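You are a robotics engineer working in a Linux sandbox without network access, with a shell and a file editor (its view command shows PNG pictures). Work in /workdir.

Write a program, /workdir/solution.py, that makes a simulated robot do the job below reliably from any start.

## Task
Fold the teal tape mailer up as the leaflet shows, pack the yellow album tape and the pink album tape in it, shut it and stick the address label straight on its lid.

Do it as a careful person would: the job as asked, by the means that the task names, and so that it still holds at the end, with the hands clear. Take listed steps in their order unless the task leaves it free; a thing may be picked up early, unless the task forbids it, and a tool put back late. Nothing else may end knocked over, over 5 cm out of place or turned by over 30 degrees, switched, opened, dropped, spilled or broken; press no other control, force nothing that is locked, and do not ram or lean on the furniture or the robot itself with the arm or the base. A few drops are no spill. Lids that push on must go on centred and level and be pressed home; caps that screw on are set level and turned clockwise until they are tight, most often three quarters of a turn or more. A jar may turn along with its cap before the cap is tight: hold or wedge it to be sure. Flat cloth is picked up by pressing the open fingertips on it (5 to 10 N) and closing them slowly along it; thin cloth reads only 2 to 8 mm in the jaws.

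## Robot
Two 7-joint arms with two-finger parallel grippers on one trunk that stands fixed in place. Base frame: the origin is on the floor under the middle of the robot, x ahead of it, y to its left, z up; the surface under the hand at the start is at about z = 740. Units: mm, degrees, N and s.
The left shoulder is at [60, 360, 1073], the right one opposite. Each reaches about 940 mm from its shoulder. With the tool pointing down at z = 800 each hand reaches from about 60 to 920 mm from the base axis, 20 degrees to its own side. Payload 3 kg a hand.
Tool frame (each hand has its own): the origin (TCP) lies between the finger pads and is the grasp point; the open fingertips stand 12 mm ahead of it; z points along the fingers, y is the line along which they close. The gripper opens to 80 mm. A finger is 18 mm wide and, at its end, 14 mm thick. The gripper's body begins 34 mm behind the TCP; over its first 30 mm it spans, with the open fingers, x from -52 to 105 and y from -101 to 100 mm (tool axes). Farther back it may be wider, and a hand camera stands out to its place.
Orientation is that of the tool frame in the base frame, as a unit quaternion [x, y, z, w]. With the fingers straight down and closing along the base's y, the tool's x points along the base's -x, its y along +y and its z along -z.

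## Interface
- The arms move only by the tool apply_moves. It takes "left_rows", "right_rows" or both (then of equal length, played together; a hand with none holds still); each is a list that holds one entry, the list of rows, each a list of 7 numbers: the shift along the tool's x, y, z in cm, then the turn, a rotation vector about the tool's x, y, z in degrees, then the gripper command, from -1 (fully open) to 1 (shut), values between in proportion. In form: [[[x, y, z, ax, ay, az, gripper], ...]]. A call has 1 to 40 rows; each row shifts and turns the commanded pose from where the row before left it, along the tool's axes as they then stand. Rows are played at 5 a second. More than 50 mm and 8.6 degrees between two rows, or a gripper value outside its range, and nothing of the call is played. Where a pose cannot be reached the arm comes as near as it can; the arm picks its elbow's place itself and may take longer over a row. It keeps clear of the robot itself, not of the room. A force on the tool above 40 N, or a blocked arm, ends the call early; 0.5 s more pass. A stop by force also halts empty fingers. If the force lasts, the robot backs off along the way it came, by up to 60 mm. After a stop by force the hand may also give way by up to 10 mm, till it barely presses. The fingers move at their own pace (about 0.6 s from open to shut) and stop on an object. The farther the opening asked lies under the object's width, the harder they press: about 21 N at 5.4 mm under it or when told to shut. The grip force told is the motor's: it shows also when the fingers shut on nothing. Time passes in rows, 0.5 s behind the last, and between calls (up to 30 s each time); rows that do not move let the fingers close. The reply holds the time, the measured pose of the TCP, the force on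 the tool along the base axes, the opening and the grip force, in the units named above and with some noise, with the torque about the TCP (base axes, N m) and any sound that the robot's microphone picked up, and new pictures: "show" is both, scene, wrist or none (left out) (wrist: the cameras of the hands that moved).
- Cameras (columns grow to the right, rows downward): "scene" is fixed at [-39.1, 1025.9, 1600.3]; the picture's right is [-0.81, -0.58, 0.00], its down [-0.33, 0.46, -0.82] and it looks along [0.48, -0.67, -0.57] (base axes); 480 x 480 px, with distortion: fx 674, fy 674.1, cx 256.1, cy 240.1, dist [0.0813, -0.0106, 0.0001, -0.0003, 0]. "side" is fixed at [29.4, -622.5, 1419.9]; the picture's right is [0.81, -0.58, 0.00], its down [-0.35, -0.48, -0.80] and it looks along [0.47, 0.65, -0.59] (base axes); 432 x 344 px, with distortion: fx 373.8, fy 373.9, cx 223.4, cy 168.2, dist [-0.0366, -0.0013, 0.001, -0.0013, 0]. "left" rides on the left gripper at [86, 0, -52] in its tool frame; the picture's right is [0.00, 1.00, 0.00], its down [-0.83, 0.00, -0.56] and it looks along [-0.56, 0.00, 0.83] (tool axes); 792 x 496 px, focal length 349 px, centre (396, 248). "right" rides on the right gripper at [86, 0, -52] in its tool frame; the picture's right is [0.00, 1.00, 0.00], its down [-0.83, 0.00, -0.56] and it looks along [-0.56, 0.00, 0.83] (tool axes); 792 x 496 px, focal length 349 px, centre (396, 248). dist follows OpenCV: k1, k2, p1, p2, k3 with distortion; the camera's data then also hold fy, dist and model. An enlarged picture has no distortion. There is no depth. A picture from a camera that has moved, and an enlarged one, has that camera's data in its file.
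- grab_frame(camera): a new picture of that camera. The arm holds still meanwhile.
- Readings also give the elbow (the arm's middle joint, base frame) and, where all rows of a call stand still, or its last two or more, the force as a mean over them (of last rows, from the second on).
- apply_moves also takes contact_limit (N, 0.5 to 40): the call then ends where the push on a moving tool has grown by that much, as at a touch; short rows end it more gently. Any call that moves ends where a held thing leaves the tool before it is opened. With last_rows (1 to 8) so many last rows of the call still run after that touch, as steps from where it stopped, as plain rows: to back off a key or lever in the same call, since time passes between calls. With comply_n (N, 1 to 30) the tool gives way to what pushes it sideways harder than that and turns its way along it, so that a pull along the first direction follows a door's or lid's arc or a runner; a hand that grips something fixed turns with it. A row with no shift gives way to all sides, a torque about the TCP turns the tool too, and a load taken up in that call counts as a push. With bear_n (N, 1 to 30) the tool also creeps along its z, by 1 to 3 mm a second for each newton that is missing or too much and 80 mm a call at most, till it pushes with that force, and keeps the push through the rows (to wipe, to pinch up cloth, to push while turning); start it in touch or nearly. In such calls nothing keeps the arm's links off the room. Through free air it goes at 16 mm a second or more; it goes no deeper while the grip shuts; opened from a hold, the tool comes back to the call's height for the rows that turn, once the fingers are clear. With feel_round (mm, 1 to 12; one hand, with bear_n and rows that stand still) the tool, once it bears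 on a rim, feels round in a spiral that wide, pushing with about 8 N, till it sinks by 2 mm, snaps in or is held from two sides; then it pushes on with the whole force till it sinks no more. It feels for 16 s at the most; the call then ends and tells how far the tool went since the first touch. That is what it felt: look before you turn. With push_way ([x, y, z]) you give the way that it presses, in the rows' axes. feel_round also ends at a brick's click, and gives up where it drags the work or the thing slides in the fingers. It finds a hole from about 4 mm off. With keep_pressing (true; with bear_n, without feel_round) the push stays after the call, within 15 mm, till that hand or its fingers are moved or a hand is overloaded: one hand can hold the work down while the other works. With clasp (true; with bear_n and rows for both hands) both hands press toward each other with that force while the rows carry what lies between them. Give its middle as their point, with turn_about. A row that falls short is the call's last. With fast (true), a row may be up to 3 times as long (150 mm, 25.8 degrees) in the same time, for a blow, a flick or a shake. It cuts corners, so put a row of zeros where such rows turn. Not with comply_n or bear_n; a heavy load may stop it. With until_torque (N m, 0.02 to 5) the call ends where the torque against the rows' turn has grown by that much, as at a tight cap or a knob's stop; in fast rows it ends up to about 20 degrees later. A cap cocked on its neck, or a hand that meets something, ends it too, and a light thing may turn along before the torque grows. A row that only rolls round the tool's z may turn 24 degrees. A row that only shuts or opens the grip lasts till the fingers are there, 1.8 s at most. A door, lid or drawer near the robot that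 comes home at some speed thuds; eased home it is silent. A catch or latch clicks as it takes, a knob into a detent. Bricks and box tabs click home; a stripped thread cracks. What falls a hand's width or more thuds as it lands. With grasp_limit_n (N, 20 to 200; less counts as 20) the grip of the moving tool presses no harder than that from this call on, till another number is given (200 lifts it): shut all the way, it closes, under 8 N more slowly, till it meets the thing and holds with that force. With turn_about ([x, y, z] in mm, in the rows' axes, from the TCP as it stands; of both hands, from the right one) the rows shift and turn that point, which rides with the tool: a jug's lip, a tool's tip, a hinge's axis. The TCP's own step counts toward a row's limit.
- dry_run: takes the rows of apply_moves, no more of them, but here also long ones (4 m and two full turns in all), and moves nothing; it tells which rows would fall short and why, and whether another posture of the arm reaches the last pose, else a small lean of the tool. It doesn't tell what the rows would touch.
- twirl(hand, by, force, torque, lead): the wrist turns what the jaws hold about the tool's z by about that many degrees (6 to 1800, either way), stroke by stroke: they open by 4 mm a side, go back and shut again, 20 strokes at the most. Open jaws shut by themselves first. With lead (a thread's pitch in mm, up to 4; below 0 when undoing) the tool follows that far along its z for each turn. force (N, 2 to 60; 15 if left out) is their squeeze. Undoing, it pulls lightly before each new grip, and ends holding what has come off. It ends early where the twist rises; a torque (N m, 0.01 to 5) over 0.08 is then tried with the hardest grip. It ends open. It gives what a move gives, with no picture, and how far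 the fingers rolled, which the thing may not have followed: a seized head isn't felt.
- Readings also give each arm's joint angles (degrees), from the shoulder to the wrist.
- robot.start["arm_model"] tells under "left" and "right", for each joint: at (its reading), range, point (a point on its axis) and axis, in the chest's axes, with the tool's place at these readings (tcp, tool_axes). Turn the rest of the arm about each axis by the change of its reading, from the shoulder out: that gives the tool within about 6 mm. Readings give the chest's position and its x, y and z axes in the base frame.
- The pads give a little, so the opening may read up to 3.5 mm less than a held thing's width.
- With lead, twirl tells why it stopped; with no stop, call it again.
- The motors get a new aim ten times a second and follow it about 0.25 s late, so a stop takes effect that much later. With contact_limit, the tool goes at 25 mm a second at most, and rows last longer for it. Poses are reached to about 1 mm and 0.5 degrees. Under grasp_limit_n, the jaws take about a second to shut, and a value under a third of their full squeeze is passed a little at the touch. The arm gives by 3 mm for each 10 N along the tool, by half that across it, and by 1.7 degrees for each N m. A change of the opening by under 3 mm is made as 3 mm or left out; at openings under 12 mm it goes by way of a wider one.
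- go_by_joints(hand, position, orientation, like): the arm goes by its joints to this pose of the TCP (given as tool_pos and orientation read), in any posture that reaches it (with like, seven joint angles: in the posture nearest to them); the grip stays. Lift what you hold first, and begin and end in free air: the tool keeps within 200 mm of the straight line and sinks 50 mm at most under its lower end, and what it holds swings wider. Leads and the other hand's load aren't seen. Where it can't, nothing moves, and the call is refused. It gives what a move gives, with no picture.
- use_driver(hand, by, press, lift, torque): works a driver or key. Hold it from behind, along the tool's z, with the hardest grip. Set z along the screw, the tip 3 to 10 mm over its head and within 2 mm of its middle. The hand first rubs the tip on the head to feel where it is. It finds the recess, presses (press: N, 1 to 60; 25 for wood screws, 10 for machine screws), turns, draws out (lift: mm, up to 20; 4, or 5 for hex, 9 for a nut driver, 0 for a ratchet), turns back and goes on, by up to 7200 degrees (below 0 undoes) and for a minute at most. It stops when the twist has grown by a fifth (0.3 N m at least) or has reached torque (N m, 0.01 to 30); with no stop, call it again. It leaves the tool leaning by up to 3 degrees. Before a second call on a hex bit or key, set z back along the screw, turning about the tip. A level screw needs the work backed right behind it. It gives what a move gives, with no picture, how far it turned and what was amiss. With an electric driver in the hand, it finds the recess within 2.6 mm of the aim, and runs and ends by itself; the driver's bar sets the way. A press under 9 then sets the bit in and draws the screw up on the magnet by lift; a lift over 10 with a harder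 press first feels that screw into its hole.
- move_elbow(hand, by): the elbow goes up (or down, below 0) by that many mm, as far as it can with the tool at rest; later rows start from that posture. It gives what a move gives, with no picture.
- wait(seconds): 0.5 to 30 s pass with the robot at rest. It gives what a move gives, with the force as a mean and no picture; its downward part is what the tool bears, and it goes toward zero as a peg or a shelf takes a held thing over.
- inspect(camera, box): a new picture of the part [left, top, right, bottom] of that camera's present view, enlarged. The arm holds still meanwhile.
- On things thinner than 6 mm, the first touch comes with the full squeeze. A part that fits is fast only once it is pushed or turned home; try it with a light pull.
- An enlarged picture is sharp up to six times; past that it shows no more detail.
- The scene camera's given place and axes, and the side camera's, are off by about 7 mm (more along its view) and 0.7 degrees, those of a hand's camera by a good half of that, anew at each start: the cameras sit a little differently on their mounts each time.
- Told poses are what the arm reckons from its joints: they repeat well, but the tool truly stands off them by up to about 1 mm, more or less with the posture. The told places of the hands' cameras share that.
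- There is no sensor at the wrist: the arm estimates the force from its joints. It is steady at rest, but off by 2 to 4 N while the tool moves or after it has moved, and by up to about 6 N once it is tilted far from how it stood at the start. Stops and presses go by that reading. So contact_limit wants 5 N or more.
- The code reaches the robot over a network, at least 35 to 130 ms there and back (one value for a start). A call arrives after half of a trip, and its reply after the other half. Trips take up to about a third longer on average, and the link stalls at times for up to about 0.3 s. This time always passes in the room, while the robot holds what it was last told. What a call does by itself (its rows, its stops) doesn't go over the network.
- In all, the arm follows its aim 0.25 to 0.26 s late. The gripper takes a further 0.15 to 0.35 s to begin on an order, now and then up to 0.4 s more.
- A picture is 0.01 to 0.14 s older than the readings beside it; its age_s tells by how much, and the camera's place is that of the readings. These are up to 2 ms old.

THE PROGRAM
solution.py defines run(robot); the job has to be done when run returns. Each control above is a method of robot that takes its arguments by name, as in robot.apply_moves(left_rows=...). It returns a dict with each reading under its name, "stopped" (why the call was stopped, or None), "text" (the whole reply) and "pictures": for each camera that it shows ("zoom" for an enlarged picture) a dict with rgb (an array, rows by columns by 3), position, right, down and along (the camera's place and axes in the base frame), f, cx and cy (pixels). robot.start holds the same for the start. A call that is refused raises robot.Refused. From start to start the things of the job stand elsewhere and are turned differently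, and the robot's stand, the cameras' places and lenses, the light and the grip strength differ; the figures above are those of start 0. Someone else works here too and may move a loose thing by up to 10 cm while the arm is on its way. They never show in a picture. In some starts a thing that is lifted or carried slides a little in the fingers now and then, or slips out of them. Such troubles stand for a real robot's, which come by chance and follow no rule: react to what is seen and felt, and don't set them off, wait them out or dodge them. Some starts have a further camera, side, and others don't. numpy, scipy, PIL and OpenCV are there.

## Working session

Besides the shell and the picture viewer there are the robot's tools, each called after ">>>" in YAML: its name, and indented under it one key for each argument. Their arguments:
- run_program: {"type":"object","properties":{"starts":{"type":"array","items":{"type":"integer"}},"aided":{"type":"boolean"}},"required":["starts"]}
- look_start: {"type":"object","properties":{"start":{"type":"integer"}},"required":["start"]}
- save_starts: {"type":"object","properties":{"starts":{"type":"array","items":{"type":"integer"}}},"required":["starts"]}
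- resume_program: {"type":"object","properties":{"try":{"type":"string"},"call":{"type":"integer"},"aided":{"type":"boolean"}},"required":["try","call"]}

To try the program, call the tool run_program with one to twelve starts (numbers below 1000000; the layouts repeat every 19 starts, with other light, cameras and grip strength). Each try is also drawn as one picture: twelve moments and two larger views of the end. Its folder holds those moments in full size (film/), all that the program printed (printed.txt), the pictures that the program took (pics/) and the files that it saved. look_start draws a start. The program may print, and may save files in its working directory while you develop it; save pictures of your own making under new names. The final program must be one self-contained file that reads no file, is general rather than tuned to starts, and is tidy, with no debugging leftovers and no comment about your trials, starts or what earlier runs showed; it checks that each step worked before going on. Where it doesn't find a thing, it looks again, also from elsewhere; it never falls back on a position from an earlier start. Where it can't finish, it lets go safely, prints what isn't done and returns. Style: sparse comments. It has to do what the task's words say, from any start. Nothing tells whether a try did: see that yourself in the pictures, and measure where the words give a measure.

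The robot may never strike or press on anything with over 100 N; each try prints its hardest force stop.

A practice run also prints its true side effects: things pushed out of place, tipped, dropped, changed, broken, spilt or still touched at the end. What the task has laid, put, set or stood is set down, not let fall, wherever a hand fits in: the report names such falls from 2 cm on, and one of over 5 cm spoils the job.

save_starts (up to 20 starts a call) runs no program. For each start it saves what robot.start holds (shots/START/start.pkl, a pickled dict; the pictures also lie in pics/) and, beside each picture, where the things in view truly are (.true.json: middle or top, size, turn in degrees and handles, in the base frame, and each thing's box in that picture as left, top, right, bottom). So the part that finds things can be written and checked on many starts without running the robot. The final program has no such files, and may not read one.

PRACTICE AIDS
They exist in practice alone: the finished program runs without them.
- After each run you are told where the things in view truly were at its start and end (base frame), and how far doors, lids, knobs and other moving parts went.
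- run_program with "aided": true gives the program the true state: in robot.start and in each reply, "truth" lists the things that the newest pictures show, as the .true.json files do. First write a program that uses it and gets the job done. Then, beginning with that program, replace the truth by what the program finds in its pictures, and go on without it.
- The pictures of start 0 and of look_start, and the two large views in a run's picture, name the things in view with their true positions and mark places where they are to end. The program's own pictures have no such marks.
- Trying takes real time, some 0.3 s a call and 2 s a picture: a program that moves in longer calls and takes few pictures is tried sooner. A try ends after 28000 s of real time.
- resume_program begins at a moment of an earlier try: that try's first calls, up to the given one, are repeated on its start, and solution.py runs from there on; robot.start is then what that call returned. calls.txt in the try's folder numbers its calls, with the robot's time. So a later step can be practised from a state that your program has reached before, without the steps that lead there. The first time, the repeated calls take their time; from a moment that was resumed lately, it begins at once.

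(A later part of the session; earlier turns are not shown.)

>>> run_program:
  starts: [261,262,263,264,265,266,267,268,269,270]

```text
start 261: the program ran to its end; ended at 540 s after 224 calls; force stops 0; side effects: none; picture: runs/147_start261/film.png
truly, at the start (base frame, mm): teal tape mailer middle [408.0, -47.0, 741.0], turned -116.0 degrees; yellow album tape middle [348.0, -454.0, 783.0], turned -178.0 degrees; teal tape mailer inside top [411.0, -49.0, 743.0], turned -116.0 degrees; pink album tape middle [351.0, -524.0, 783.0], turned -178.0 degrees; address label middle [405.0, 247.0, 815.0], turned -102.0 degrees; tape holder middle [350.0, -489.0, 751.0], turned -178.0 degrees; power tube middle [485.0, -607.0, 794.0], turned -90.0 degrees; preamp tube middle [420.0, -607.0, 780.0], turned -90.0 degrees; pickup leaflet middle [676.0, -470.0, 873.0], turned 90.0 degrees; teal tape mailer right lid wing middle [519.0, -213.0, 741.0], turned to 0.0 degrees (shut 90.0, open 0.0); teal tape mailer right inner wall middle [326.0, -214.0, 741.0], turned to 0.0 degrees (shut 90.0, open 0.0); teal tape mailer right back ear middle [436.0, -184.0, 741.0], turned to 0.0 degrees (shut 90.0, open 0.0); teal tape mailer right wall top middle [340.0, -185.0, 741.0], turned to 0.0 degrees (shut 90.0, open 0.0); preamp tube middle [420.0, -665.0, 780.0], turned -90.0 degrees; rectifier tube middle [485.0, -665.0, 788.0], turned -90.0 degrees; teal tape mailer left front ear middle [379.0, 89.0, 741.0], turned to -0.0 degrees (shut 90.0, open 0.0)
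truly, at the end (base frame, mm): teal tape mailer middle [418.0, -42.0, 741.0], turned -90.0 degrees; yellow album tape middle [438.0, -41.0, 751.0], turned -90.0 degrees; teal tape mailer inside top [422.0, -41.0, 743.0], turned -90.0 degrees; pink album tape middle [437.0, -41.0, 768.0], turned -90.0 degrees; address label middle [418.0, -60.0, 802.0], turned -90.0 degrees; teal tape mailer left wall top middle [417.0, 44.0, 803.0], turned to 82.2 degrees (shut 90.0, open 0.0); teal tape mailer left lid wing middle [418.0, 32.0, 778.0], turned to 97.9 degrees (shut 90.0, open 0.0); teal tape mailer left outer wall middle [417.0, 47.0, 772.0], turned to 89.6 degrees (shut 90.0, open 0.0); label feeder middle [442.0, 239.0, 777.0], turned -102.0 degrees; teal tape mailer left inner wall middle [417.0, 40.0, 773.0], turned to 97.1 degrees (shut 90.0, open 0.0); teal tape mailer left front ear middle [386.0, 43.0, 771.0], turned to 89.5 degrees (shut 90.0, open 0.0); teal tape mailer left back ear middle [448.0, 44.0, 770.0], turned to 89.5 degrees (shut 90.0, open 0.0); teal tape mailer lid middle [419.0, -41.0, 800.0], turned to 91.5 degrees (shut 90.0, open 0.0); teal tape mailer right wall top middle [419.0, -127.0, 803.0], turned to 79.9 degrees (shut 90.0, open 0.0); teal tape mailer front wall middle [361.0, -42.0, 772.0], turned to 89.3 degrees (shut 90.0, open 0.0); teal tape mailer tuck flap middle [364.0, -42.0, 771.0], turned to 88.1 degrees (shut 90.0, open 0.0)
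truly, parts that move: teal tape mailer right lid wing turns from 90 (shut) to 0 (open) degrees: 0 at the start, -0.5 to 167.4 on the way, 96.6 at the end; teal tape mailer right inner wall turns from 90 (shut) to 0 (open) degrees: 0 at the start, 0 to 119.9 on the way, 99.3 at the end; teal tape mailer right back ear turns from 90 (shut) to 0 (open) degrees: 0 at the start, -0.2 to 128.5 on the way, 89.5 at the end; teal tape mailer right wall top turns from 90 (shut) to 0 (open) degrees: 0 at the start, 0 to 80.6 on the way, 79.9 at the end; teal tape mailer left front ear turns from 90 (shut) to 0 (open) degrees: -0 at the start, -2.6 to 151.6 on the way, 89.5 at the end; teal tape mailer left outer wall turns from 90 (shut) to 0 (open) degrees: -0 at the start, -0 to 90.4 on the way, 89.6 at the end; teal tape mailer left wall top turns from 90 (shut) to 0 (open) degrees: 0 at the start, 0 to 99.1 on the way, 82.2 at the end; teal tape mailer front wall turns from 90 (shut) to 0 (open) degrees: 0 at the start, -30.9 to 92.4 on the way, 89.3 at the end
The mailer is folded, packed, shut and labelled.

start 262: the program ran to its end; ended at 613 s after 269 calls; force stops 2, the hardest at 40 N; side effects: none; picture: runs/147_start262/film.png
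truly, at the start (base frame, mm): teal tape mailer middle [386.0, -57.0, 741.0], turned -97.0 degrees; yellow album tape middle [417.0, -445.0, 783.0], turned 135.0 degrees; teal tape mailer inside top [390.0, -57.0, 743.0], turned -97.0 degrees; pink album tape middle [367.0, -494.0, 783.0], turned 135.0 degrees; address label middle [274.0, 281.0, 815.0], turned -69.0 degrees; red pole magnet middle [765.0, 1.0, 759.0], turned 90.0 degrees; blue pole magnet middle [765.0, 28.0, 759.0], turned 90.0 degrees; teal tape mailer tuck flap middle [639.0, -88.0, 741.0], turned to -0.0 degrees (shut 90.0, open 0.0); blue pole magnet middle [765.0, 55.0, 759.0], turned 90.0 degrees; teal tape mailer left lid wing middle [570.0, 21.0, 741.0], turned to 0.0 degrees (shut 90.0, open 0.0); red pole magnet middle [765.0, 82.0, 759.0], turned 90.0 degrees; red pole magnet middle [805.0, 1.0, 759.0], turned 90.0 degrees; blue pole magnet middle [805.0, 28.0, 759.0], turned 90.0 degrees; teal tape mailer lid middle [558.0, -78.0, 741.0], turned to -0.0 degrees (shut 90.0, open 0.0); red pole magnet middle [805.0, 55.0, 759.0], turned 90.0 degrees; magnet block middle [785.0, 55.0, 748.0], turned 90.0 degrees
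truly, at the end (base frame, mm): teal tape mailer middle [368.0, -40.0, 741.0], turned -90.0 degrees; yellow album tape middle [387.0, -39.0, 768.0], turned -89.0 degrees; teal tape mailer inside top [372.0, -40.0, 743.0], turned -90.0 degrees; pink album tape middle [387.0, -43.0, 751.0], turned 91.0 degrees; address label middle [368.0, -57.0, 802.0], turned -89.0 degrees; teal tape mailer left wall top middle [367.0, 45.0, 803.0], turned to 84.1 degrees (shut 90.0, open 0.0); teal tape mailer left lid wing middle [368.0, 34.0, 778.0], turned to 97.6 degrees (shut 90.0, open 0.0); teal tape mailer left outer wall middle [367.0, 48.0, 772.0], turned to 89.6 degrees (shut 90.0, open 0.0); teal tape mailer left inner wall middle [367.0, 41.0, 773.0], turned to 95.2 degrees (shut 90.0, open 0.0); teal tape mailer left back ear middle [398.0, 45.0, 770.0], turned to 89.5 degrees (shut 90.0, open 0.0); teal tape mailer left front ear middle [335.0, 45.0, 771.0], turned to 89.5 degrees (shut 90.0, open 0.0); teal tape mailer lid middle [368.0, -40.0, 800.0], turned to 91.5 degrees (shut 90.0, open 0.0); teal tape mailer right wall top middle [369.0, -125.0, 803.0], turned to 79.7 degrees (shut 90.0, open 0.0); mailer leaflet middle [595.0, 274.0, 873.0], turned -88.0 degrees; label feeder middle [309.0, 294.0, 777.0], turned -69.0 degrees; teal tape mailer back wall middle [424.0, -40.0, 772.0], turned to 90.9 degrees (shut 90.0, open 0.0)
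truly, parts that move: teal tape mailer tuck flap turns from 90 (shut) to 0 (open) degrees: -0 at the start, -1.3 to 110.1 on the way, 88.1 at the end; teal tape mailer left lid wing turns from 90 (shut) to 0 (open) degrees: 0 at the start, -4.6 to 168.6 on the way, 97.6 at the end; teal tape mailer lid turns from 90 (shut) to 0 (open) degrees: -0 at the start, -5.6 to 91.5 on the way, 91.5 at the end; teal tape mailer right inner wall turns from 90 (shut) to 0 (open) degrees: 0 at the start, 0 to 120.6 on the way, 99.5 at the end; teal tape mailer right wall top turns from 90 (shut) to 0 (open) degrees: 0 at the start, 0 to 80.1 on the way, 79.7 at the end; teal tape mailer right outer wall turns from 90 (shut) to 0 (open) degrees: -0 at the start, -1.2 to 100.1 on the way, 89.6 at the end; teal tape mailer right back ear turns from 90 (shut) to 0 (open) degrees: 0 at the start, -0.1 to 129.3 on the way, 89.5 at the end; teal tape mailer left inner wall turns from 90 (shut) to 0 (open) degrees: 0 at the start, 0 to 119.1 on the way, 95.2 at the end
Trying again: the tape is not in the right hand.
Trying again: the tape is not in the right hand.
The mailer is folded, packed, shut and labelled.

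start 263: the program ran to its end; ended at 536 s after 229 calls; force stops 0; side effects: none; picture: runs/147_start263/film.png
truly, at the start (base frame, mm): teal tape mailer middle [447.0, 59.0, 741.0], turned -82.0 degrees; yellow album tape middle [433.0, -266.0, 783.0], turned 82.0 degrees; teal tape mailer inside top [451.0, 59.0, 743.0], turned -82.0 degrees; pink album tape middle [364.0, -256.0, 783.0], turned 82.0 degrees; address label middle [343.0, 410.0, 815.0], turned -93.0 degrees; pickup leaflet middle [676.0, -320.0, 873.0], turned 90.0 degrees; mailer leaflet middle [661.0, 434.0, 873.0], turned -87.0 degrees; power tube middle [485.0, -457.0, 794.0], turned -90.0 degrees; teal tape mailer left lid wing middle [605.0, 181.0, 741.0], turned to 0.0 degrees (shut 90.0, open 0.0); teal tape mailer left back ear middle [517.0, 179.0, 741.0], turned to 0.0 degrees (shut 90.0, open 0.0); pickup cover middle [845.0, -235.0, 748.0], turned 87.0 degrees; rectifier tube middle [485.0, -515.0, 788.0], turned -90.0 degrees; teal tape mailer left inner wall middle [422.0, 243.0, 741.0], turned to 0.0 degrees (shut 90.0, open 0.0); teal tape mailer left wall top middle [426.0, 210.0, 741.0], turned to 0.0 degrees (shut 90.0, open 0.0); teal tape mailer left outer wall middle [431.0, 177.0, 741.0], turned to -0.0 degrees (shut 90.0, open 0.0); tape holder middle [399.0, -261.0, 751.0], turned 82.0 degrees
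truly, at the end (base frame, mm): teal tape mailer middle [421.0, 43.0, 741.0], turned -91.0 degrees; yellow album tape middle [441.0, 43.0, 751.0], turned 89.0 degrees; teal tape mailer inside top [425.0, 43.0, 743.0], turned -91.0 degrees; pink album tape middle [441.0, 43.0, 768.0], turned 89.0 degrees; address label middle [421.0, 24.0, 802.0], turned -90.0 degrees; teal tape mailer right wall top middle [420.0, -42.0, 803.0], turned to 84.5 degrees (shut 90.0, open 0.0); teal tape mailer left wall top middle [423.0, 128.0, 803.0], turned to 86.8 degrees (shut 90.0, open 0.0); label feeder middle [380.0, 408.0, 777.0], turned -93.0 degrees; teal tape mailer right outer wall middle [420.0, -45.0, 772.0], turned to 89.6 degrees (shut 90.0, open 0.0); teal tape mailer right lid wing middle [421.0, -31.0, 778.0], turned to 97.0 degrees (shut 90.0, open 0.0); teal tape mailer right inner wall middle [420.0, -38.0, 773.0], turned to 94.8 degrees (shut 90.0, open 0.0); teal tape mailer right front ear middle [388.0, -42.0, 771.0], turned to 89.5 degrees (shut 90.0, open 0.0); tape holder middle [399.0, -261.0, 751.0], turned 82.0 degrees; teal tape mailer right back ear middle [451.0, -42.0, 770.0], turned to 89.5 degrees (shut 90.0, open 0.0); teal tape mailer left outer wall middle [423.0, 132.0, 772.0], turned to 89.6 degrees (shut 90.0, open 0.0); teal tape mailer left front ear middle [391.0, 129.0, 771.0], turned to 89.5 degrees (shut 90.0, open 0.0)
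truly, parts that move: teal tape mailer left lid wing turns from 90 (shut) to 0 (open) degrees: 0 at the start, -5.1 to 172 on the way, 99.7 at the end; teal tape mailer left back ear turns from 90 (shut) to 0 (open) degrees: 0 at the start, 0 to 131.8 on the way, 89.5 at the end; teal tape mailer left inner wall turns from 90 (shut) to 0 (open) degrees: 0 at the start, 0 to 112.3 on the way, 92.6 at the end; teal tape mailer left wall top turns from 90 (shut) to 0 (open) degrees: 0 at the start, 0 to 99.1 on the way, 86.8 at the end; teal tape mailer left outer wall turns from 90 (shut) to 0 (open) degrees: -0 at the start, -0.1 to 90.4 on the way, 89.6 at the end; teal tape mailer lid turns from 90 (shut) to 0 (open) degrees: -0 at the start, -4.7 to 91.5 on the way, 91.5 at the end; teal tape mailer back wall turns from 90 (shut) to 0 (open) degrees: -0 at the start, -0 to 136.3 on the way, 90.9 at the end; teal tape mailer tuck flap turns from 90 (shut) to 0 (open) degrees: -0 at the start, -1.4 to 103.5 on the way, 88.1 at the end
The mailer is folded, packed, shut and labelled.

start 264: the program ran to its end; ended at 548 s after 267 calls; force stops 0; side effects: none; picture: runs/147_start264/film.png
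truly, at the start (base frame, mm): teal tape mailer middle [496.0, 36.0, 741.0], turned -82.0 degrees; yellow album tape middle [452.0, -258.0, 783.0], turned -153.0 degrees; teal tape mailer inside top [500.0, 36.0, 743.0], turned -82.0 degrees; pink album tape middle [484.0, -320.0, 783.0], turned -153.0 degrees; address label middle [428.0, 400.0, 815.0], turned -96.0 degrees; pickup leaflet middle [726.0, -320.0, 873.0], turned 90.0 degrees; power tube middle [535.0, -457.0, 794.0], turned -90.0 degrees; tape holder middle [468.0, -289.0, 751.0], turned -153.0 degrees; preamp tube middle [470.0, -457.0, 780.0], turned -90.0 degrees; rectifier tube middle [535.0, -515.0, 788.0], turned -90.0 degrees; teal tape mailer right inner wall middle [521.0, -149.0, 741.0], turned to 0.0 degrees (shut 90.0, open 0.0); teal tape mailer right wall top middle [516.0, -116.0, 741.0], turned to 0.0 degrees (shut 90.0, open 0.0); preamp tube middle [470.0, -515.0, 780.0], turned -90.0 degrees; label feeder middle [466.0, 396.0, 777.0], turned -96.0 degrees; teal tape mailer left inner wall middle [471.0, 220.0, 741.0], turned to 0.0 degrees (shut 90.0, open 0.0); teal tape mailer left wall top middle [476.0, 187.0, 741.0], turned to 0.0 degrees (shut 90.0, open 0.0)
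truly, at the end (base frame, mm): teal tape mailer middle [439.0, 21.0, 741.0], turned -90.0 degrees; yellow album tape middle [459.0, 21.0, 751.0], turned -90.0 degrees; teal tape mailer inside top [443.0, 21.0, 743.0], turned -90.0 degrees; pink album tape middle [459.0, 22.0, 768.0], turned -90.0 degrees; address label middle [440.0, 2.0, 802.0], turned -90.0 degrees; teal tape mailer right wall top middle [440.0, -64.0, 803.0], turned to 84.7 degrees (shut 90.0, open 0.0); label feeder middle [466.0, 396.0, 777.0], turned -96.0 degrees; teal tape mailer right outer wall middle [440.0, -68.0, 772.0], turned to 89.6 degrees (shut 90.0, open 0.0); teal tape mailer right lid wing middle [441.0, -53.0, 778.0], turned to 96.6 degrees (shut 90.0, open 0.0); teal tape mailer right inner wall middle [440.0, -60.0, 773.0], turned to 94.6 degrees (shut 90.0, open 0.0); teal tape mailer left wall top middle [439.0, 106.0, 803.0], turned to 83.4 degrees (shut 90.0, open 0.0); teal tape mailer lid middle [440.0, 21.0, 800.0], turned to 91.5 degrees (shut 90.0, open 0.0); tape holder middle [468.0, -289.0, 751.0], turned -153.0 degrees; teal tape mailer left outer wall middle [439.0, 110.0, 772.0], turned to 89.6 degrees (shut 90.0, open 0.0); teal tape mailer left front ear middle [407.0, 106.0, 771.0], turned to 89.5 degrees (shut 90.0, open 0.0); teal tape mailer left inner wall middle [439.0, 102.0, 773.0], turned to 95.9 degrees (shut 90.0, open 0.0)
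truly, parts that move: teal tape mailer right inner wall turns from 90 (shut) to 0 (open) degrees: 0 at the start, 0 to 119.7 on the way, 94.6 at the end; teal tape mailer right wall top turns from 90 (shut) to 0 (open) degrees: 0 at the start, 0 to 84.9 on the way, 84.7 at the end; teal tape mailer left inner wall turns from 90 (shut) to 0 (open) degrees: 0 at the start, 0 to 110.3 on the way, 95.9 at the end; teal tape mailer left wall top turns from 90 (shut) to 0 (open) degrees: 0 at the start, 0 to 99 on the way, 83.4 at the end; teal tape mailer left back ear turns from 90 (shut) to 0 (open) degrees: 0 at the start, 0 to 128.8 on the way, 89.5 at the end; teal tape mailer left outer wall turns from 90 (shut) to 0 (open) degrees: -0 at the start, -0 to 90.4 on the way, 89.6 at the end; teal tape mailer left front ear turns from 90 (shut) to 0 (open) degrees: -0 at the start, -0 to 149.9 on the way, 89.5 at the end; teal tape mailer right front ear turns from 90 (shut) to 0 (open) degrees: -0 at the start, -0 to 145.1 on the way, 89.5 at the end
The mailer is folded, packed, shut and labelled.

start 265: the program ran to its end; ended at 514 s after 232 calls; force stops 0; side effects: none; picture: runs/147_start265/film.png
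truly, at the start (base frame, mm): teal tape mailer middle [437.0, -33.0, 741.0], turned -88.0 degrees; yellow album tape middle [592.0, -350.0, 783.0], turned 69.0 degrees; teal tape mailer inside top [441.0, -33.0, 743.0], turned -88.0 degrees; pink album tape middle [527.0, -325.0, 783.0], turned 69.0 degrees; address label middle [462.0, 344.0, 815.0], turned -112.0 degrees; teal tape mailer left back ear middle [518.0, 80.0, 741.0], turned to 0.0 degrees (shut 90.0, open 0.0); tape holder middle [560.0, -337.0, 751.0], turned 69.0 degrees; teal tape mailer left wall top middle [430.0, 120.0, 741.0], turned to 0.0 degrees (shut 90.0, open 0.0); teal tape mailer left inner wall middle [429.0, 153.0, 741.0], turned to 0.0 degrees (shut 90.0, open 0.0); teal tape mailer left outer wall middle [432.0, 86.0, 741.0], turned to -0.0 degrees (shut 90.0, open 0.0); teal tape mailer left lid wing middle [606.0, 74.0, 741.0], turned to 0.0 degrees (shut 90.0, open 0.0); power tube middle [585.0, -507.0, 794.0], turned -90.0 degrees; preamp tube middle [520.0, -507.0, 780.0], turned -90.0 degrees; teal tape mailer right inner wall middle [445.0, -219.0, 741.0], turned to 0.0 degrees (shut 90.0, open 0.0); teal tape mailer back wall middle [524.0, -29.0, 741.0], turned to -0.0 degrees (shut 90.0, open 0.0); label feeder middle [497.0, 329.0, 777.0], turned -112.0 degrees
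truly, at the end (base frame, mm): teal tape mailer middle [437.0, 1.0, 741.0], turned -90.0 degrees; yellow album tape middle [457.0, 2.0, 751.0], turned 90.0 degrees; teal tape mailer inside top [441.0, 1.0, 743.0], turned -90.0 degrees; pink album tape middle [457.0, 3.0, 768.0], turned 90.0 degrees; address label middle [438.0, -19.0, 802.0], turned -90.0 degrees; teal tape mailer left wall top middle [438.0, 86.0, 803.0], turned to 85.7 degrees (shut 90.0, open 0.0); teal tape mailer right wall top middle [437.0, -84.0, 803.0], turned to 85.6 degrees (shut 90.0, open 0.0); label feeder middle [497.0, 329.0, 777.0], turned -112.0 degrees; teal tape mailer left outer wall middle [438.0, 90.0, 772.0], turned to 89.6 degrees (shut 90.0, open 0.0); teal tape mailer left front ear middle [406.0, 86.0, 771.0], turned to 89.5 degrees (shut 90.0, open 0.0); teal tape mailer left lid wing middle [438.0, 75.0, 778.0], turned to 97.7 degrees (shut 90.0, open 0.0); teal tape mailer right outer wall middle [437.0, -87.0, 772.0], turned to 89.6 degrees (shut 90.0, open 0.0); teal tape mailer left inner wall middle [438.0, 83.0, 773.0], turned to 93.6 degrees (shut 90.0, open 0.0); teal tape mailer right front ear middle [405.0, -84.0, 771.0], turned to 89.5 degrees (shut 90.0, open 0.0); teal tape mailer right lid wing middle [438.0, -73.0, 778.0], turned to 97.2 degrees (shut 90.0, open 0.0); teal tape mailer right inner wall middle [437.0, -80.0, 773.0], turned to 93.7 degrees (shut 90.0, open 0.0)
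truly, parts that move: teal tape mailer left back ear turns from 90 (shut) to 0 (open) degrees: 0 at the start, 0 to 131.5 on the way, 89.5 at the end; teal tape mailer left wall top turns from 90 (shut) to 0 (open) degrees: 0 at the start, 0 to 99.1 on the way, 85.7 at the end; teal tape mailer left inner wall turns from 90 (shut) to 0 (open) degrees: 0 at the start, 0 to 110.3 on the way, 93.6 at the end; teal tape mailer left outer wall turns from 90 (shut) to 0 (open) degrees: -0 at the start, -0 to 90.4 on the way, 89.6 at the end; teal tape mailer left lid wing turns from 90 (shut) to 0 (open) degrees: 0 at the start, -4 to 168.4 on the way, 97.7 at the end; teal tape mailer right inner wall turns from 90 (shut) to 0 (open) degrees: 0 at the start, 0 to 119.2 on the way, 93.7 at the end; teal tape mailer back wall turns from 90 (shut) to 0 (open) degrees: -0 at the start, -0 to 136.4 on the way, 90.9 at the end; teal tape mailer right wall top turns from 90 (shut) to 0 (open) degrees: 0 at the start, 0 to 85.8 on the way, 85.6 at the end
The mailer is folded, packed, shut and labelled.

start 266: the program ran to its end; ended at 532 s after 224 calls; force stops 0; side effects: none; picture: runs/147_start266/film.png
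truly, at the start (base frame, mm): teal tape mailer middle [568.0, 45.0, 741.0], turned -91.0 degrees; yellow album tape middle [468.0, -349.0, 783.0], turned -136.0 degrees; teal tape mailer inside top [572.0, 45.0, 743.0], turned -91.0 degrees; pink album tape middle [516.0, -400.0, 783.0], turned -136.0 degrees; address label middle [470.0, 382.0, 815.0], turned -85.0 degrees; teal tape mailer left back ear middle [657.0, 153.0, 741.0], turned to 0.0 degrees (shut 90.0, open 0.0); teal tape mailer left outer wall middle [571.0, 164.0, 741.0], turned to -0.0 degrees (shut 90.0, open 0.0); teal tape mailer left wall top middle [572.0, 198.0, 741.0], turned to 0.0 degrees (shut 90.0, open 0.0); teal tape mailer left inner wall middle [573.0, 231.0, 741.0], turned to 0.0 degrees (shut 90.0, open 0.0); teal tape mailer left lid wing middle [744.0, 140.0, 741.0], turned to 0.0 degrees (shut 90.0, open 0.0); teal tape mailer back wall middle [656.0, 43.0, 741.0], turned to -0.0 degrees (shut 90.0, open 0.0); pickup leaflet middle [776.0, -370.0, 873.0], turned 90.0 degrees; mailer leaflet middle [766.0, 390.0, 873.0], turned -88.0 degrees; teal tape mailer lid middle [741.0, 41.0, 741.0], turned to -0.0 degrees (shut 90.0, open 0.0); teal tape mailer left front ear middle [485.0, 156.0, 741.0], turned to -0.0 degrees (shut 90.0, open 0.0); teal tape mailer front wall middle [482.0, 47.0, 741.0], turned to 0.0 degrees (shut 90.0, open 0.0)
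truly, at the end (base frame, mm): teal tape mailer middle [438.0, 4.0, 741.0], turned -90.0 degrees; yellow album tape middle [458.0, 3.0, 751.0], turned -90.0 degrees; pink album tape middle [457.0, 4.0, 768.0], turned -90.0 degrees; address label middle [438.0, -14.0, 802.0], turned -90.0 degrees; teal tape mailer left wall top middle [437.0, 89.0, 803.0], turned to 87.5 degrees (shut 90.0, open 0.0); teal tape mailer right wall top middle [439.0, -82.0, 803.0], turned to 85.3 degrees (shut 90.0, open 0.0); teal tape mailer left outer wall middle [437.0, 92.0, 772.0], turned to 89.6 degrees (shut 90.0, open 0.0); teal tape mailer right outer wall middle [439.0, -85.0, 772.0], turned to 89.6 degrees (shut 90.0, open 0.0); teal tape mailer left front ear middle [406.0, 89.0, 771.0], turned to 89.5 degrees (shut 90.0, open 0.0); teal tape mailer left lid wing middle [438.0, 77.0, 778.0], turned to 98.0 degrees (shut 90.0, open 0.0); teal tape mailer right lid wing middle [439.0, -71.0, 778.0], turned to 96.1 degrees (shut 90.0, open 0.0); teal tape mailer left inner wall middle [437.0, 85.0, 773.0], turned to 91.9 degrees (shut 90.0, open 0.0); teal tape mailer right inner wall middle [439.0, -78.0, 773.0], turned to 94.0 degrees (shut 90.0, open 0.0); teal tape mailer left back ear middle [468.0, 89.0, 770.0], turned to 89.5 degrees (shut 90.0, open 0.0); label feeder middle [508.0, 385.0, 777.0], turned -86.0 degrees; teal tape mailer lid middle [439.0, 4.0, 800.0], turned to 91.5 degrees (shut 90.0, open 0.0)
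truly, parts that move: teal tape mailer left back ear turns from 90 (shut) to 0 (open) degrees: 0 at the start, 0 to 130.5 on the way, 89.5 at the end; teal tape mailer left outer wall turns from 90 (shut) to 0 (open) degrees: -0 at the start, -0 to 90.4 on the way, 89.6 at the end; teal tape mailer left wall top turns from 90 (shut) to 0 (open) degrees: 0 at the start, 0 to 99 on the way, 87.5 at the end; teal tape mailer left inner wall turns from 90 (shut) to 0 (open) degrees: 0 at the start, 0 to 110.2 on the way, 91.9 at the end; teal tape mailer left lid wing turns from 90 (shut) to 0 (open) degrees: 0 at the start, -5.2 to 168.4 on the way, 98 at the end; teal tape mailer back wall turns from 90 (shut) to 0 (open) degrees: -0 at the start, -0 to 136.3 on the way, 90.9 at the end; teal tape mailer lid turns from 90 (shut) to 0 (open) degrees: -0 at the start, -5.1 to 91.5 on the way, 91.5 at the end; teal tape mailer left front ear turns from 90 (shut) to 0 (open) degrees: -0 at the start, -0 to 150.9 on the way, 89.5 at the end
The mailer is folded, packed, shut and labelled.

start 267: the program ran to its end; ended at 542 s after 236 calls; force stops 0; side effects: none; picture: runs/147_start267/film.png
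truly, at the start (base frame, mm): teal tape mailer middle [542.0, 109.0, 741.0], turned -102.0 degrees; yellow album tape middle [508.0, -342.0, 783.0], turned -42.0 degrees; teal tape mailer inside top [546.0, 108.0, 743.0], turned -102.0 degrees; pink album tape middle [555.0, -289.0, 783.0], turned -42.0 degrees; address label middle [562.0, 399.0, 815.0], turned -76.0 degrees; pickup leaflet middle [776.0, -320.0, 873.0], turned 90.0 degrees; teal tape mailer left outer wall middle [566.0, 226.0, 741.0], turned to -0.0 degrees (shut 90.0, open 0.0); teal tape mailer left wall top middle [573.0, 259.0, 741.0], turned to 0.0 degrees (shut 90.0, open 0.0); teal tape mailer left front ear middle [480.0, 234.0, 741.0], turned to -0.0 degrees (shut 90.0, open 0.0); power tube middle [585.0, -457.0, 794.0], turned -90.0 degrees; teal tape mailer left inner wall middle [579.0, 291.0, 741.0], turned to 0.0 degrees (shut 90.0, open 0.0); tape holder middle [531.0, -316.0, 751.0], turned -42.0 degrees; label feeder middle [599.0, 407.0, 777.0], turned -76.0 degrees; teal tape mailer left back ear middle [648.0, 199.0, 741.0], turned to 0.0 degrees (shut 90.0, open 0.0); teal tape mailer front wall middle [457.0, 127.0, 741.0], turned to 0.0 degrees (shut 90.0, open 0.0); preamp tube middle [520.0, -457.0, 780.0], turned -90.0 degrees
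truly, at the end (base frame, mm): teal tape mailer middle [437.0, 23.0, 741.0], turned -90.0 degrees; yellow album tape middle [457.0, 25.0, 751.0], turned -90.0 degrees; teal tape mailer inside top [441.0, 23.0, 743.0], turned -90.0 degrees; pink album tape middle [456.0, 26.0, 768.0], turned -90.0 degrees; address label middle [438.0, 4.0, 802.0], turned -90.0 degrees; teal tape mailer right wall top middle [437.0, -62.0, 803.0], turned to 84.4 degrees (shut 90.0, open 0.0); teal tape mailer left wall top middle [437.0, 108.0, 803.0], turned to 83.6 degrees (shut 90.0, open 0.0); teal tape mailer right outer wall middle [437.0, -65.0, 772.0], turned to 89.6 degrees (shut 90.0, open 0.0); teal tape mailer right front ear middle [405.0, -62.0, 771.0], turned to 89.5 degrees (shut 90.0, open 0.0); teal tape mailer right lid wing middle [438.0, -51.0, 778.0], turned to 96.5 degrees (shut 90.0, open 0.0); teal tape mailer right inner wall middle [437.0, -58.0, 773.0], turned to 94.9 degrees (shut 90.0, open 0.0); teal tape mailer right back ear middle [468.0, -62.0, 770.0], turned to 89.5 degrees (shut 90.0, open 0.0); teal tape mailer lid middle [438.0, 23.0, 800.0], turned to 91.5 degrees (shut 90.0, open 0.0); teal tape mailer left outer wall middle [437.0, 112.0, 772.0], turned to 89.6 degrees (shut 90.0, open 0.0); teal tape mailer left front ear middle [405.0, 108.0, 771.0], turned to 89.5 degrees (shut 90.0, open 0.0); teal tape mailer left inner wall middle [437.0, 104.0, 773.0], turned to 95.7 degrees (shut 90.0, open 0.0)
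truly, parts that move: teal tape mailer left outer wall turns from 90 (shut) to 0 (open) degrees: -0 at the start, -0 to 90.4 on the way, 89.6 at the end; teal tape mailer left wall top turns from 90 (shut) to 0 (open) degrees: 0 at the start, 0 to 99.1 on the way, 83.6 at the end; teal tape mailer left front ear turns from 90 (shut) to 0 (open) degrees: -0 at the start, -0 to 151.8 on the way, 89.5 at the end; teal tape mailer left inner wall turns from 90 (shut) to 0 (open) degrees: 0 at the start, 0 to 115.3 on the way, 95.7 at the end; teal tape mailer left back ear turns from 90 (shut) to 0 (open) degrees: 0 at the start, 0 to 129.8 on the way, 89.5 at the end; teal tape mailer front wall turns from 90 (shut) to 0 (open) degrees: 0 at the start, -31.1 to 92.5 on the way, 89.3 at the end; teal tape mailer right inner wall turns from 90 (shut) to 0 (open) degrees: 0 at the start, 0 to 120 on the way, 94.9 at the end; teal tape mailer right front ear turns from 90 (shut) to 0 (open) degrees: -0 at the start, -0 to 142.7 on the way, 89.5 at the end
The mailer is folded, packed, shut and labelled.

start 268: the program ran to its end; ended at 506 s after 224 calls; force stops 0; side effects: none; picture: runs/147_start268/film.png
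truly, at the start (base frame, mm): teal tape mailer middle [467.0, -25.0, 741.0], turned -100.0 degrees; yellow album tape middle [525.0, -407.0, 783.0], turned 100.0 degrees; teal tape mailer inside top [471.0, -25.0, 743.0], turned -100.0 degrees; pink album tape middle [456.0, -419.0, 783.0], turned 100.0 degrees; address label middle [462.0, 330.0, 815.0], turned -60.0 degrees; teal tape mailer left outer wall middle [487.0, 93.0, 741.0], turned to -0.0 degrees (shut 90.0, open 0.0); teal tape mailer left wall top middle [493.0, 126.0, 741.0], turned to 0.0 degrees (shut 90.0, open 0.0); teal tape mailer left front ear middle [401.0, 98.0, 741.0], turned to -0.0 degrees (shut 90.0, open 0.0); teal tape mailer left back ear middle [570.0, 69.0, 741.0], turned to 0.0 degrees (shut 90.0, open 0.0); teal tape mailer left inner wall middle [498.0, 159.0, 741.0], turned to 0.0 degrees (shut 90.0, open 0.0); teal tape mailer front wall middle [381.0, -10.0, 741.0], turned to 0.0 degrees (shut 90.0, open 0.0); teal tape mailer back wall middle [553.0, -39.0, 741.0], turned to -0.0 degrees (shut 90.0, open 0.0); teal tape mailer left lid wing middle [654.0, 44.0, 741.0], turned to 0.0 degrees (shut 90.0, open 0.0); teal tape mailer lid middle [637.0, -54.0, 741.0], turned to -0.0 degrees (shut 90.0, open 0.0); teal tape mailer right inner wall middle [435.0, -208.0, 741.0], turned to 0.0 degrees (shut 90.0, open 0.0); teal tape mailer right outer wall middle [446.0, -142.0, 741.0], turned to -0.0 degrees (shut 90.0, open 0.0)
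truly, at the end (base frame, mm): teal tape mailer middle [437.0, -43.0, 741.0], turned -90.0 degrees; yellow album tape middle [456.0, -42.0, 751.0], turned 90.0 degrees; pink album tape middle [456.0, -42.0, 768.0], turned 90.0 degrees; address label middle [437.0, -63.0, 802.0], turned -90.0 degrees; teal tape mailer left wall top middle [437.0, 42.0, 803.0], turned to 82.3 degrees (shut 90.0, open 0.0); teal tape mailer right wall top middle [436.0, -128.0, 803.0], turned to 84.1 degrees (shut 90.0, open 0.0); teal tape mailer left outer wall middle [437.0, 45.0, 772.0], turned to 89.6 degrees (shut 90.0, open 0.0); teal tape mailer left front ear middle [405.0, 42.0, 771.0], turned to 89.5 degrees (shut 90.0, open 0.0); teal tape mailer left lid wing middle [438.0, 31.0, 778.0], turned to 98.1 degrees (shut 90.0, open 0.0); teal tape mailer left inner wall middle [437.0, 38.0, 773.0], turned to 96.9 degrees (shut 90.0, open 0.0); teal tape mailer right outer wall middle [436.0, -132.0, 772.0], turned to 89.6 degrees (shut 90.0, open 0.0); teal tape mailer right lid wing middle [437.0, -117.0, 778.0], turned to 98.0 degrees (shut 90.0, open 0.0); teal tape mailer right inner wall middle [436.0, -125.0, 773.0], turned to 95.2 degrees (shut 90.0, open 0.0); teal tape mailer left back ear middle [468.0, 42.0, 770.0], turned to 89.5 degrees (shut 90.0, open 0.0); label feeder middle [495.0, 349.0, 777.0], turned -60.0 degrees; teal tape mailer lid middle [437.0, -43.0, 800.0], turned to 91.5 degrees (shut 90.0, open 0.0)
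truly, parts that move: teal tape mailer left outer wall turns from 90 (shut) to 0 (open) degrees: -0 at the start, -0.1 to 90.4 on the way, 89.6 at the end; teal tape mailer left wall top turns from 90 (shut) to 0 (open) degrees: 0 at the start, 0 to 99 on the way, 82.3 at the end; teal tape mailer left front ear turns from 90 (shut) to 0 (open) degrees: -0 at the start, -0 to 150.4 on the way, 89.5 at the end; teal tape mailer left back ear turns from 90 (shut) to 0 (open) degrees: 0 at the start, 0 to 123.8 on the way, 89.5 at the end; teal tape mailer left inner wall turns from 90 (shut) to 0 (open) degrees: 0 at the start, 0 to 117.5 on the way, 96.9 at the end; teal tape mailer front wall turns from 90 (shut) to 0 (open) degrees: 0 at the start, -31.7 to 92.4 on the way, 89.3 at the end; teal tape mailer back wall turns from 90 (shut) to 0 (open) degrees: -0 at the start, -0 to 136.4 on the way, 90.9 at the end; teal tape mailer left lid wing turns from 90 (shut) to 0 (open) degrees: 0 at the start, 0 to 169 on the way, 98.1 at the end
The mailer is folded, packed, shut and labelled.

start 269: the program ran to its end; ended at 500 s after 222 calls; force stops 0; side effects: none; picture: runs/147_start269/film.png
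truly, at the start (base frame, mm): teal tape mailer middle [420.0, -22.0, 741.0], turned -91.0 degrees; yellow album tape middle [397.0, -316.0, 783.0], turned -99.0 degrees; teal tape mailer inside top [424.0, -22.0, 743.0], turned -91.0 degrees; pink album tape middle [466.0, -327.0, 783.0], turned -99.0 degrees; address label middle [374.0, 387.0, 815.0], turned -125.0 degrees; tape holder middle [431.0, -321.0, 751.0], turned -99.0 degrees; teal tape mailer right inner wall middle [417.0, -209.0, 741.0], turned to 0.0 degrees (shut 90.0, open 0.0); teal tape mailer right wall top middle [418.0, -175.0, 741.0], turned to 0.0 degrees (shut 90.0, open 0.0); mailer leaflet middle [650.0, 381.0, 873.0], turned -89.0 degrees; power tube middle [485.0, -507.0, 794.0], turned -90.0 degrees; teal tape mailer left lid wing middle [595.0, 74.0, 741.0], turned to 0.0 degrees (shut 90.0, open 0.0); preamp tube middle [420.0, -507.0, 780.0], turned -90.0 degrees; pickup leaflet middle [676.0, -370.0, 873.0], turned 90.0 degrees; teal tape mailer right outer wall middle [419.0, -141.0, 741.0], turned to -0.0 degrees (shut 90.0, open 0.0); teal tape mailer right back ear middle [504.0, -134.0, 741.0], turned to 0.0 degrees (shut 90.0, open 0.0); teal tape mailer left back ear middle [508.0, 86.0, 741.0], turned to 0.0 degrees (shut 90.0, open 0.0)
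truly, at the end (base frame, mm): teal tape mailer middle [419.0, 5.0, 741.0], turned -90.0 degrees; yellow album tape middle [439.0, 4.0, 751.0], turned -90.0 degrees; teal tape mailer inside top [423.0, 5.0, 743.0], turned -90.0 degrees; pink album tape middle [438.0, 6.0, 768.0], turned -90.0 degrees; address label middle [419.0, -13.0, 802.0], turned -90.0 degrees; teal tape mailer left wall top middle [419.0, 90.0, 803.0], turned to 84.3 degrees (shut 90.0, open 0.0); teal tape mailer right wall top middle [419.0, -80.0, 803.0], turned to 80.8 degrees (shut 90.0, open 0.0); label feeder middle [405.0, 366.0, 777.0], turned -125.0 degrees; teal tape mailer left outer wall middle [419.0, 93.0, 772.0], turned to 89.6 degrees (shut 90.0, open 0.0); teal tape mailer right outer wall middle [419.0, -84.0, 772.0], turned to 89.6 degrees (shut 90.0, open 0.0); teal tape mailer left lid wing middle [420.0, 78.0, 778.0], turned to 99.0 degrees (shut 90.0, open 0.0); teal tape mailer left inner wall middle [419.0, 86.0, 773.0], turned to 94.9 degrees (shut 90.0, open 0.0); teal tape mailer left front ear middle [387.0, 90.0, 771.0], turned to 89.5 degrees (shut 90.0, open 0.0); teal tape mailer right lid wing middle [420.0, -69.0, 778.0], turned to 96.9 degrees (shut 90.0, open 0.0); teal tape mailer right inner wall middle [419.0, -76.0, 774.0], turned to 98.5 degrees (shut 90.0, open 0.0); teal tape mailer right front ear middle [388.0, -80.0, 771.0], turned to 89.5 degrees (shut 90.0, open 0.0)
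truly, parts that move: teal tape mailer right inner wall turns from 90 (shut) to 0 (open) degrees: 0 at the start, 0 to 120.2 on the way, 98.5 at the end; teal tape mailer right wall top turns from 90 (shut) to 0 (open) degrees: 0 at the start, 0 to 81 on the way, 80.8 at the end; teal tape mailer left lid wing turns from 90 (shut) to 0 (open) degrees: 0 at the start, -4.8 to 170.8 on the way, 99 at the end; teal tape mailer right outer wall turns from 90 (shut) to 0 (open) degrees: -0 at the start, -1 to 101 on the way, 89.6 at the end; teal tape mailer right back ear turns from 90 (shut) to 0 (open) degrees: 0 at the start, -0.1 to 134 on the way, 89.5 at the end; teal tape mailer left back ear turns from 90 (shut) to 0 (open) degrees: 0 at the start, -0.1 to 126.5 on the way, 89.5 at the end; teal tape mailer left inner wall turns from 90 (shut) to 0 (open) degrees: 0 at the start, 0 to 117.7 on the way, 94.9 at the end; teal tape mailer left wall top turns from 90 (shut) to 0 (open) degrees: 0 at the start, 0 to 99.1 on the way, 84.3 at the end
The mailer is folded, packed, shut and labelled.

start 270: the program ran to its end; ended at 312 s after 148 calls; force stops 2, the hardest at 48 N; side effects: none; picture: runs/147_start270/film.png
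truly, at the start (base frame, mm): teal tape mailer middle [496.0, -76.0, 741.0], turned -85.0 degrees; yellow album tape middle [464.0, -345.0, 783.0], turned 172.0 degrees; teal tape mailer inside top [500.0, -75.0, 743.0], turned -85.0 degrees; pink album tape middle [454.0, -415.0, 783.0], turned 172.0 degrees; address label middle [415.0, 279.0, 815.0], turned -87.0 degrees; tape holder middle [459.0, -380.0, 751.0], turned 172.0 degrees; teal tape mailer left front ear middle [401.0, 27.0, 741.0], turned to -0.0 degrees (shut 90.0, open 0.0); power tube middle [535.0, -557.0, 794.0], turned -90.0 degrees; teal tape mailer left wall top middle [483.0, 77.0, 741.0], turned to 0.0 degrees (shut 90.0, open 0.0); teal tape mailer left outer wall middle [486.0, 43.0, 741.0], turned to -0.0 degrees (shut 90.0, open 0.0); teal tape mailer left inner wall middle [480.0, 110.0, 741.0], turned to 0.0 degrees (shut 90.0, open 0.0); pickup leaflet middle [726.0, -420.0, 873.0], turned 90.0 degrees; preamp tube middle [470.0, -557.0, 780.0], turned -90.0 degrees; teal tape mailer right inner wall middle [511.0, -261.0, 741.0], turned to 0.0 degrees (shut 90.0, open 0.0); teal tape mailer right wall top middle [508.0, -228.0, 741.0], turned to 0.0 degrees (shut 90.0, open 0.0); teal tape mailer front wall middle [409.0, -83.0, 741.0], turned to 0.0 degrees (shut 90.0, open 0.0)
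truly, at the end (base frame, mm): teal tape mailer middle [439.0, 64.0, 741.0], turned -59.0 degrees; yellow album tape middle [460.0, -345.0, 783.0], turned 173.0 degrees; teal tape mailer inside top [442.0, 66.0, 743.0], turned -59.0 degrees; pink album tape middle [454.0, -415.0, 783.0], turned 172.0 degrees; address label middle [415.0, 279.0, 815.0], turned -87.0 degrees; teal tape mailer tuck flap middle [494.0, 97.0, 939.0], turned to -1.2 degrees (shut 90.0, open 0.0); teal tape mailer left lid wing middle [438.0, 180.0, 858.0], turned to -1.2 degrees (shut 90.0, open 0.0); teal tape mailer lid middle [489.0, 94.0, 857.0], turned to -4.3 degrees (shut 90.0, open 0.0); teal tape mailer left wall top middle [395.0, 137.0, 803.0], turned to 81.2 degrees (shut 90.0, open 0.0); teal tape mailer left inner wall middle [396.0, 133.0, 774.0], turned to 98.0 degrees (shut 90.0, open 0.0); teal tape mailer left outer wall middle [393.0, 139.0, 772.0], turned to 89.6 degrees (shut 90.0, open 0.0); teal tape mailer left back ear middle [421.0, 153.0, 770.0], turned to 89.5 degrees (shut 90.0, open 0.0); teal tape mailer left front ear middle [368.0, 120.0, 771.0], turned to 89.5 degrees (shut 90.0, open 0.0); teal tape mailer right lid wing middle [541.0, 10.0, 858.0], turned to -0.6 degrees (shut 90.0, open 0.0); label feeder middle [453.0, 281.0, 777.0], turned -87.0 degrees; teal tape mailer back wall middle [487.0, 93.0, 772.0], turned to 90.9 degrees (shut 90.0, open 0.0)
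truly, parts that move: teal tape mailer left front ear turns from 90 (shut) to 0 (open) degrees: -0 at the start, -0 to 151 on the way, 89.5 at the end; teal tape mailer left wall top turns from 90 (shut) to 0 (open) degrees: 0 at the start, 0 to 99.1 on the way, 81.2 at the end; teal tape mailer left outer wall turns from 90 (shut) to 0 (open) degrees: -0 at the start, -0.1 to 90.4 on the way, 89.6 at the end; teal tape mailer left inner wall turns from 90 (shut) to 0 (open) degrees: 0 at the start, 0 to 116 on the way, 98 at the end; teal tape mailer right inner wall turns from 90 (shut) to 0 (open) degrees: 0 at the start, 0 to 120.2 on the way, 96.3 at the end; teal tape mailer right wall top turns from 90 (shut) to 0 (open) degrees: 0 at the start, 0 to 83 on the way, 83 at the end; teal tape mailer front wall turns from 90 (shut) to 0 (open) degrees: 0 at the start, -31.4 to 92.4 on the way, 90.1 at the end; teal tape mailer right front ear turns from 90 (shut) to 0 (open) degrees: -0 at the start, -0 to 143.6 on the way, 89.5 at the end
Trying again: the tape is not in the right hand.
Trying again: the fallen tape is not to be seen.
Stopped: stopped in row 6 (right hand): the force on the tool passed its limit at 48 N (the readings are from after the stop); the commanded pose is now the measured one. Not done: packing the tapes, shutting the mailer, sticking the label on.
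```

```bash
cd /workdir; cp p_job.py old/p_job_147.py
ls runs/147_start270/pics/*_right.png | xargs -n1 basename | cut -c1-3 | tr '\n' ' '; awk 'NR>=98 {printf "%s:%s:%s ",$1,int($2),substr($4,1,2)}' runs/147_start270/calls.txt; python3 - <<'EOF'
import cv2,glob,os,numpy as np
def t(f):
    im=cv2.resize(cv2.imread(f),(400,250),interpolation=cv2.INTER_AREA); cv2.putText(im,os.path.basename(f)[:5],(4,18),0,0.6,(255,255,255),2); return im
R=[f for f in sorted(glob.glob('runs/147_start270/pics/*_right.png')) if int(os.path.basename(f)[:3])>100]
T=[t(f) for f in R][-12:]
while len(T)%3: T.append(T[0]*0)
cv2.imwrite('v/a.png',np.vstack([np.hstack(T[i:i+3]) for i in range(0,len(T),3)]))
EOF
```

```text
000 007 013 017 023 027 131 133 136 138 151 152 153 154 156 159 166 167 168 169 171 174 98:245:ap 99:246:ap 100:248:go 101:248:gr 102:248:gr 103:248:gr 104:248:gr 105:248:gr 106:254:ap 107:254:gr 108:256:ap 109:257:ap 110:259:ap 111:261:ap 112:264:ap 113:267:ap 114:268:ap 115:269:ap 116:270:go 117:271:go 118:271:gr 119:271:gr 120:271:gr 121:271:gr 122:274:gr 123:276:ap 124:276:gr 125:280:ap 126:280:gr 127:285:ap 128:285:ap 129:287:ap 130:288:go 131:289:go 132:289:gr 133:289:gr 134:289:gr 135:289:gr 136:291:gr 137:294:ap 138:294:gr 139:297:ap 140:297:gr 141:299:dr 142:302:ap 143:304:ap 144:307:ap 145:308:ap 146:310:ap 147:311:go 148:312:go 
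```

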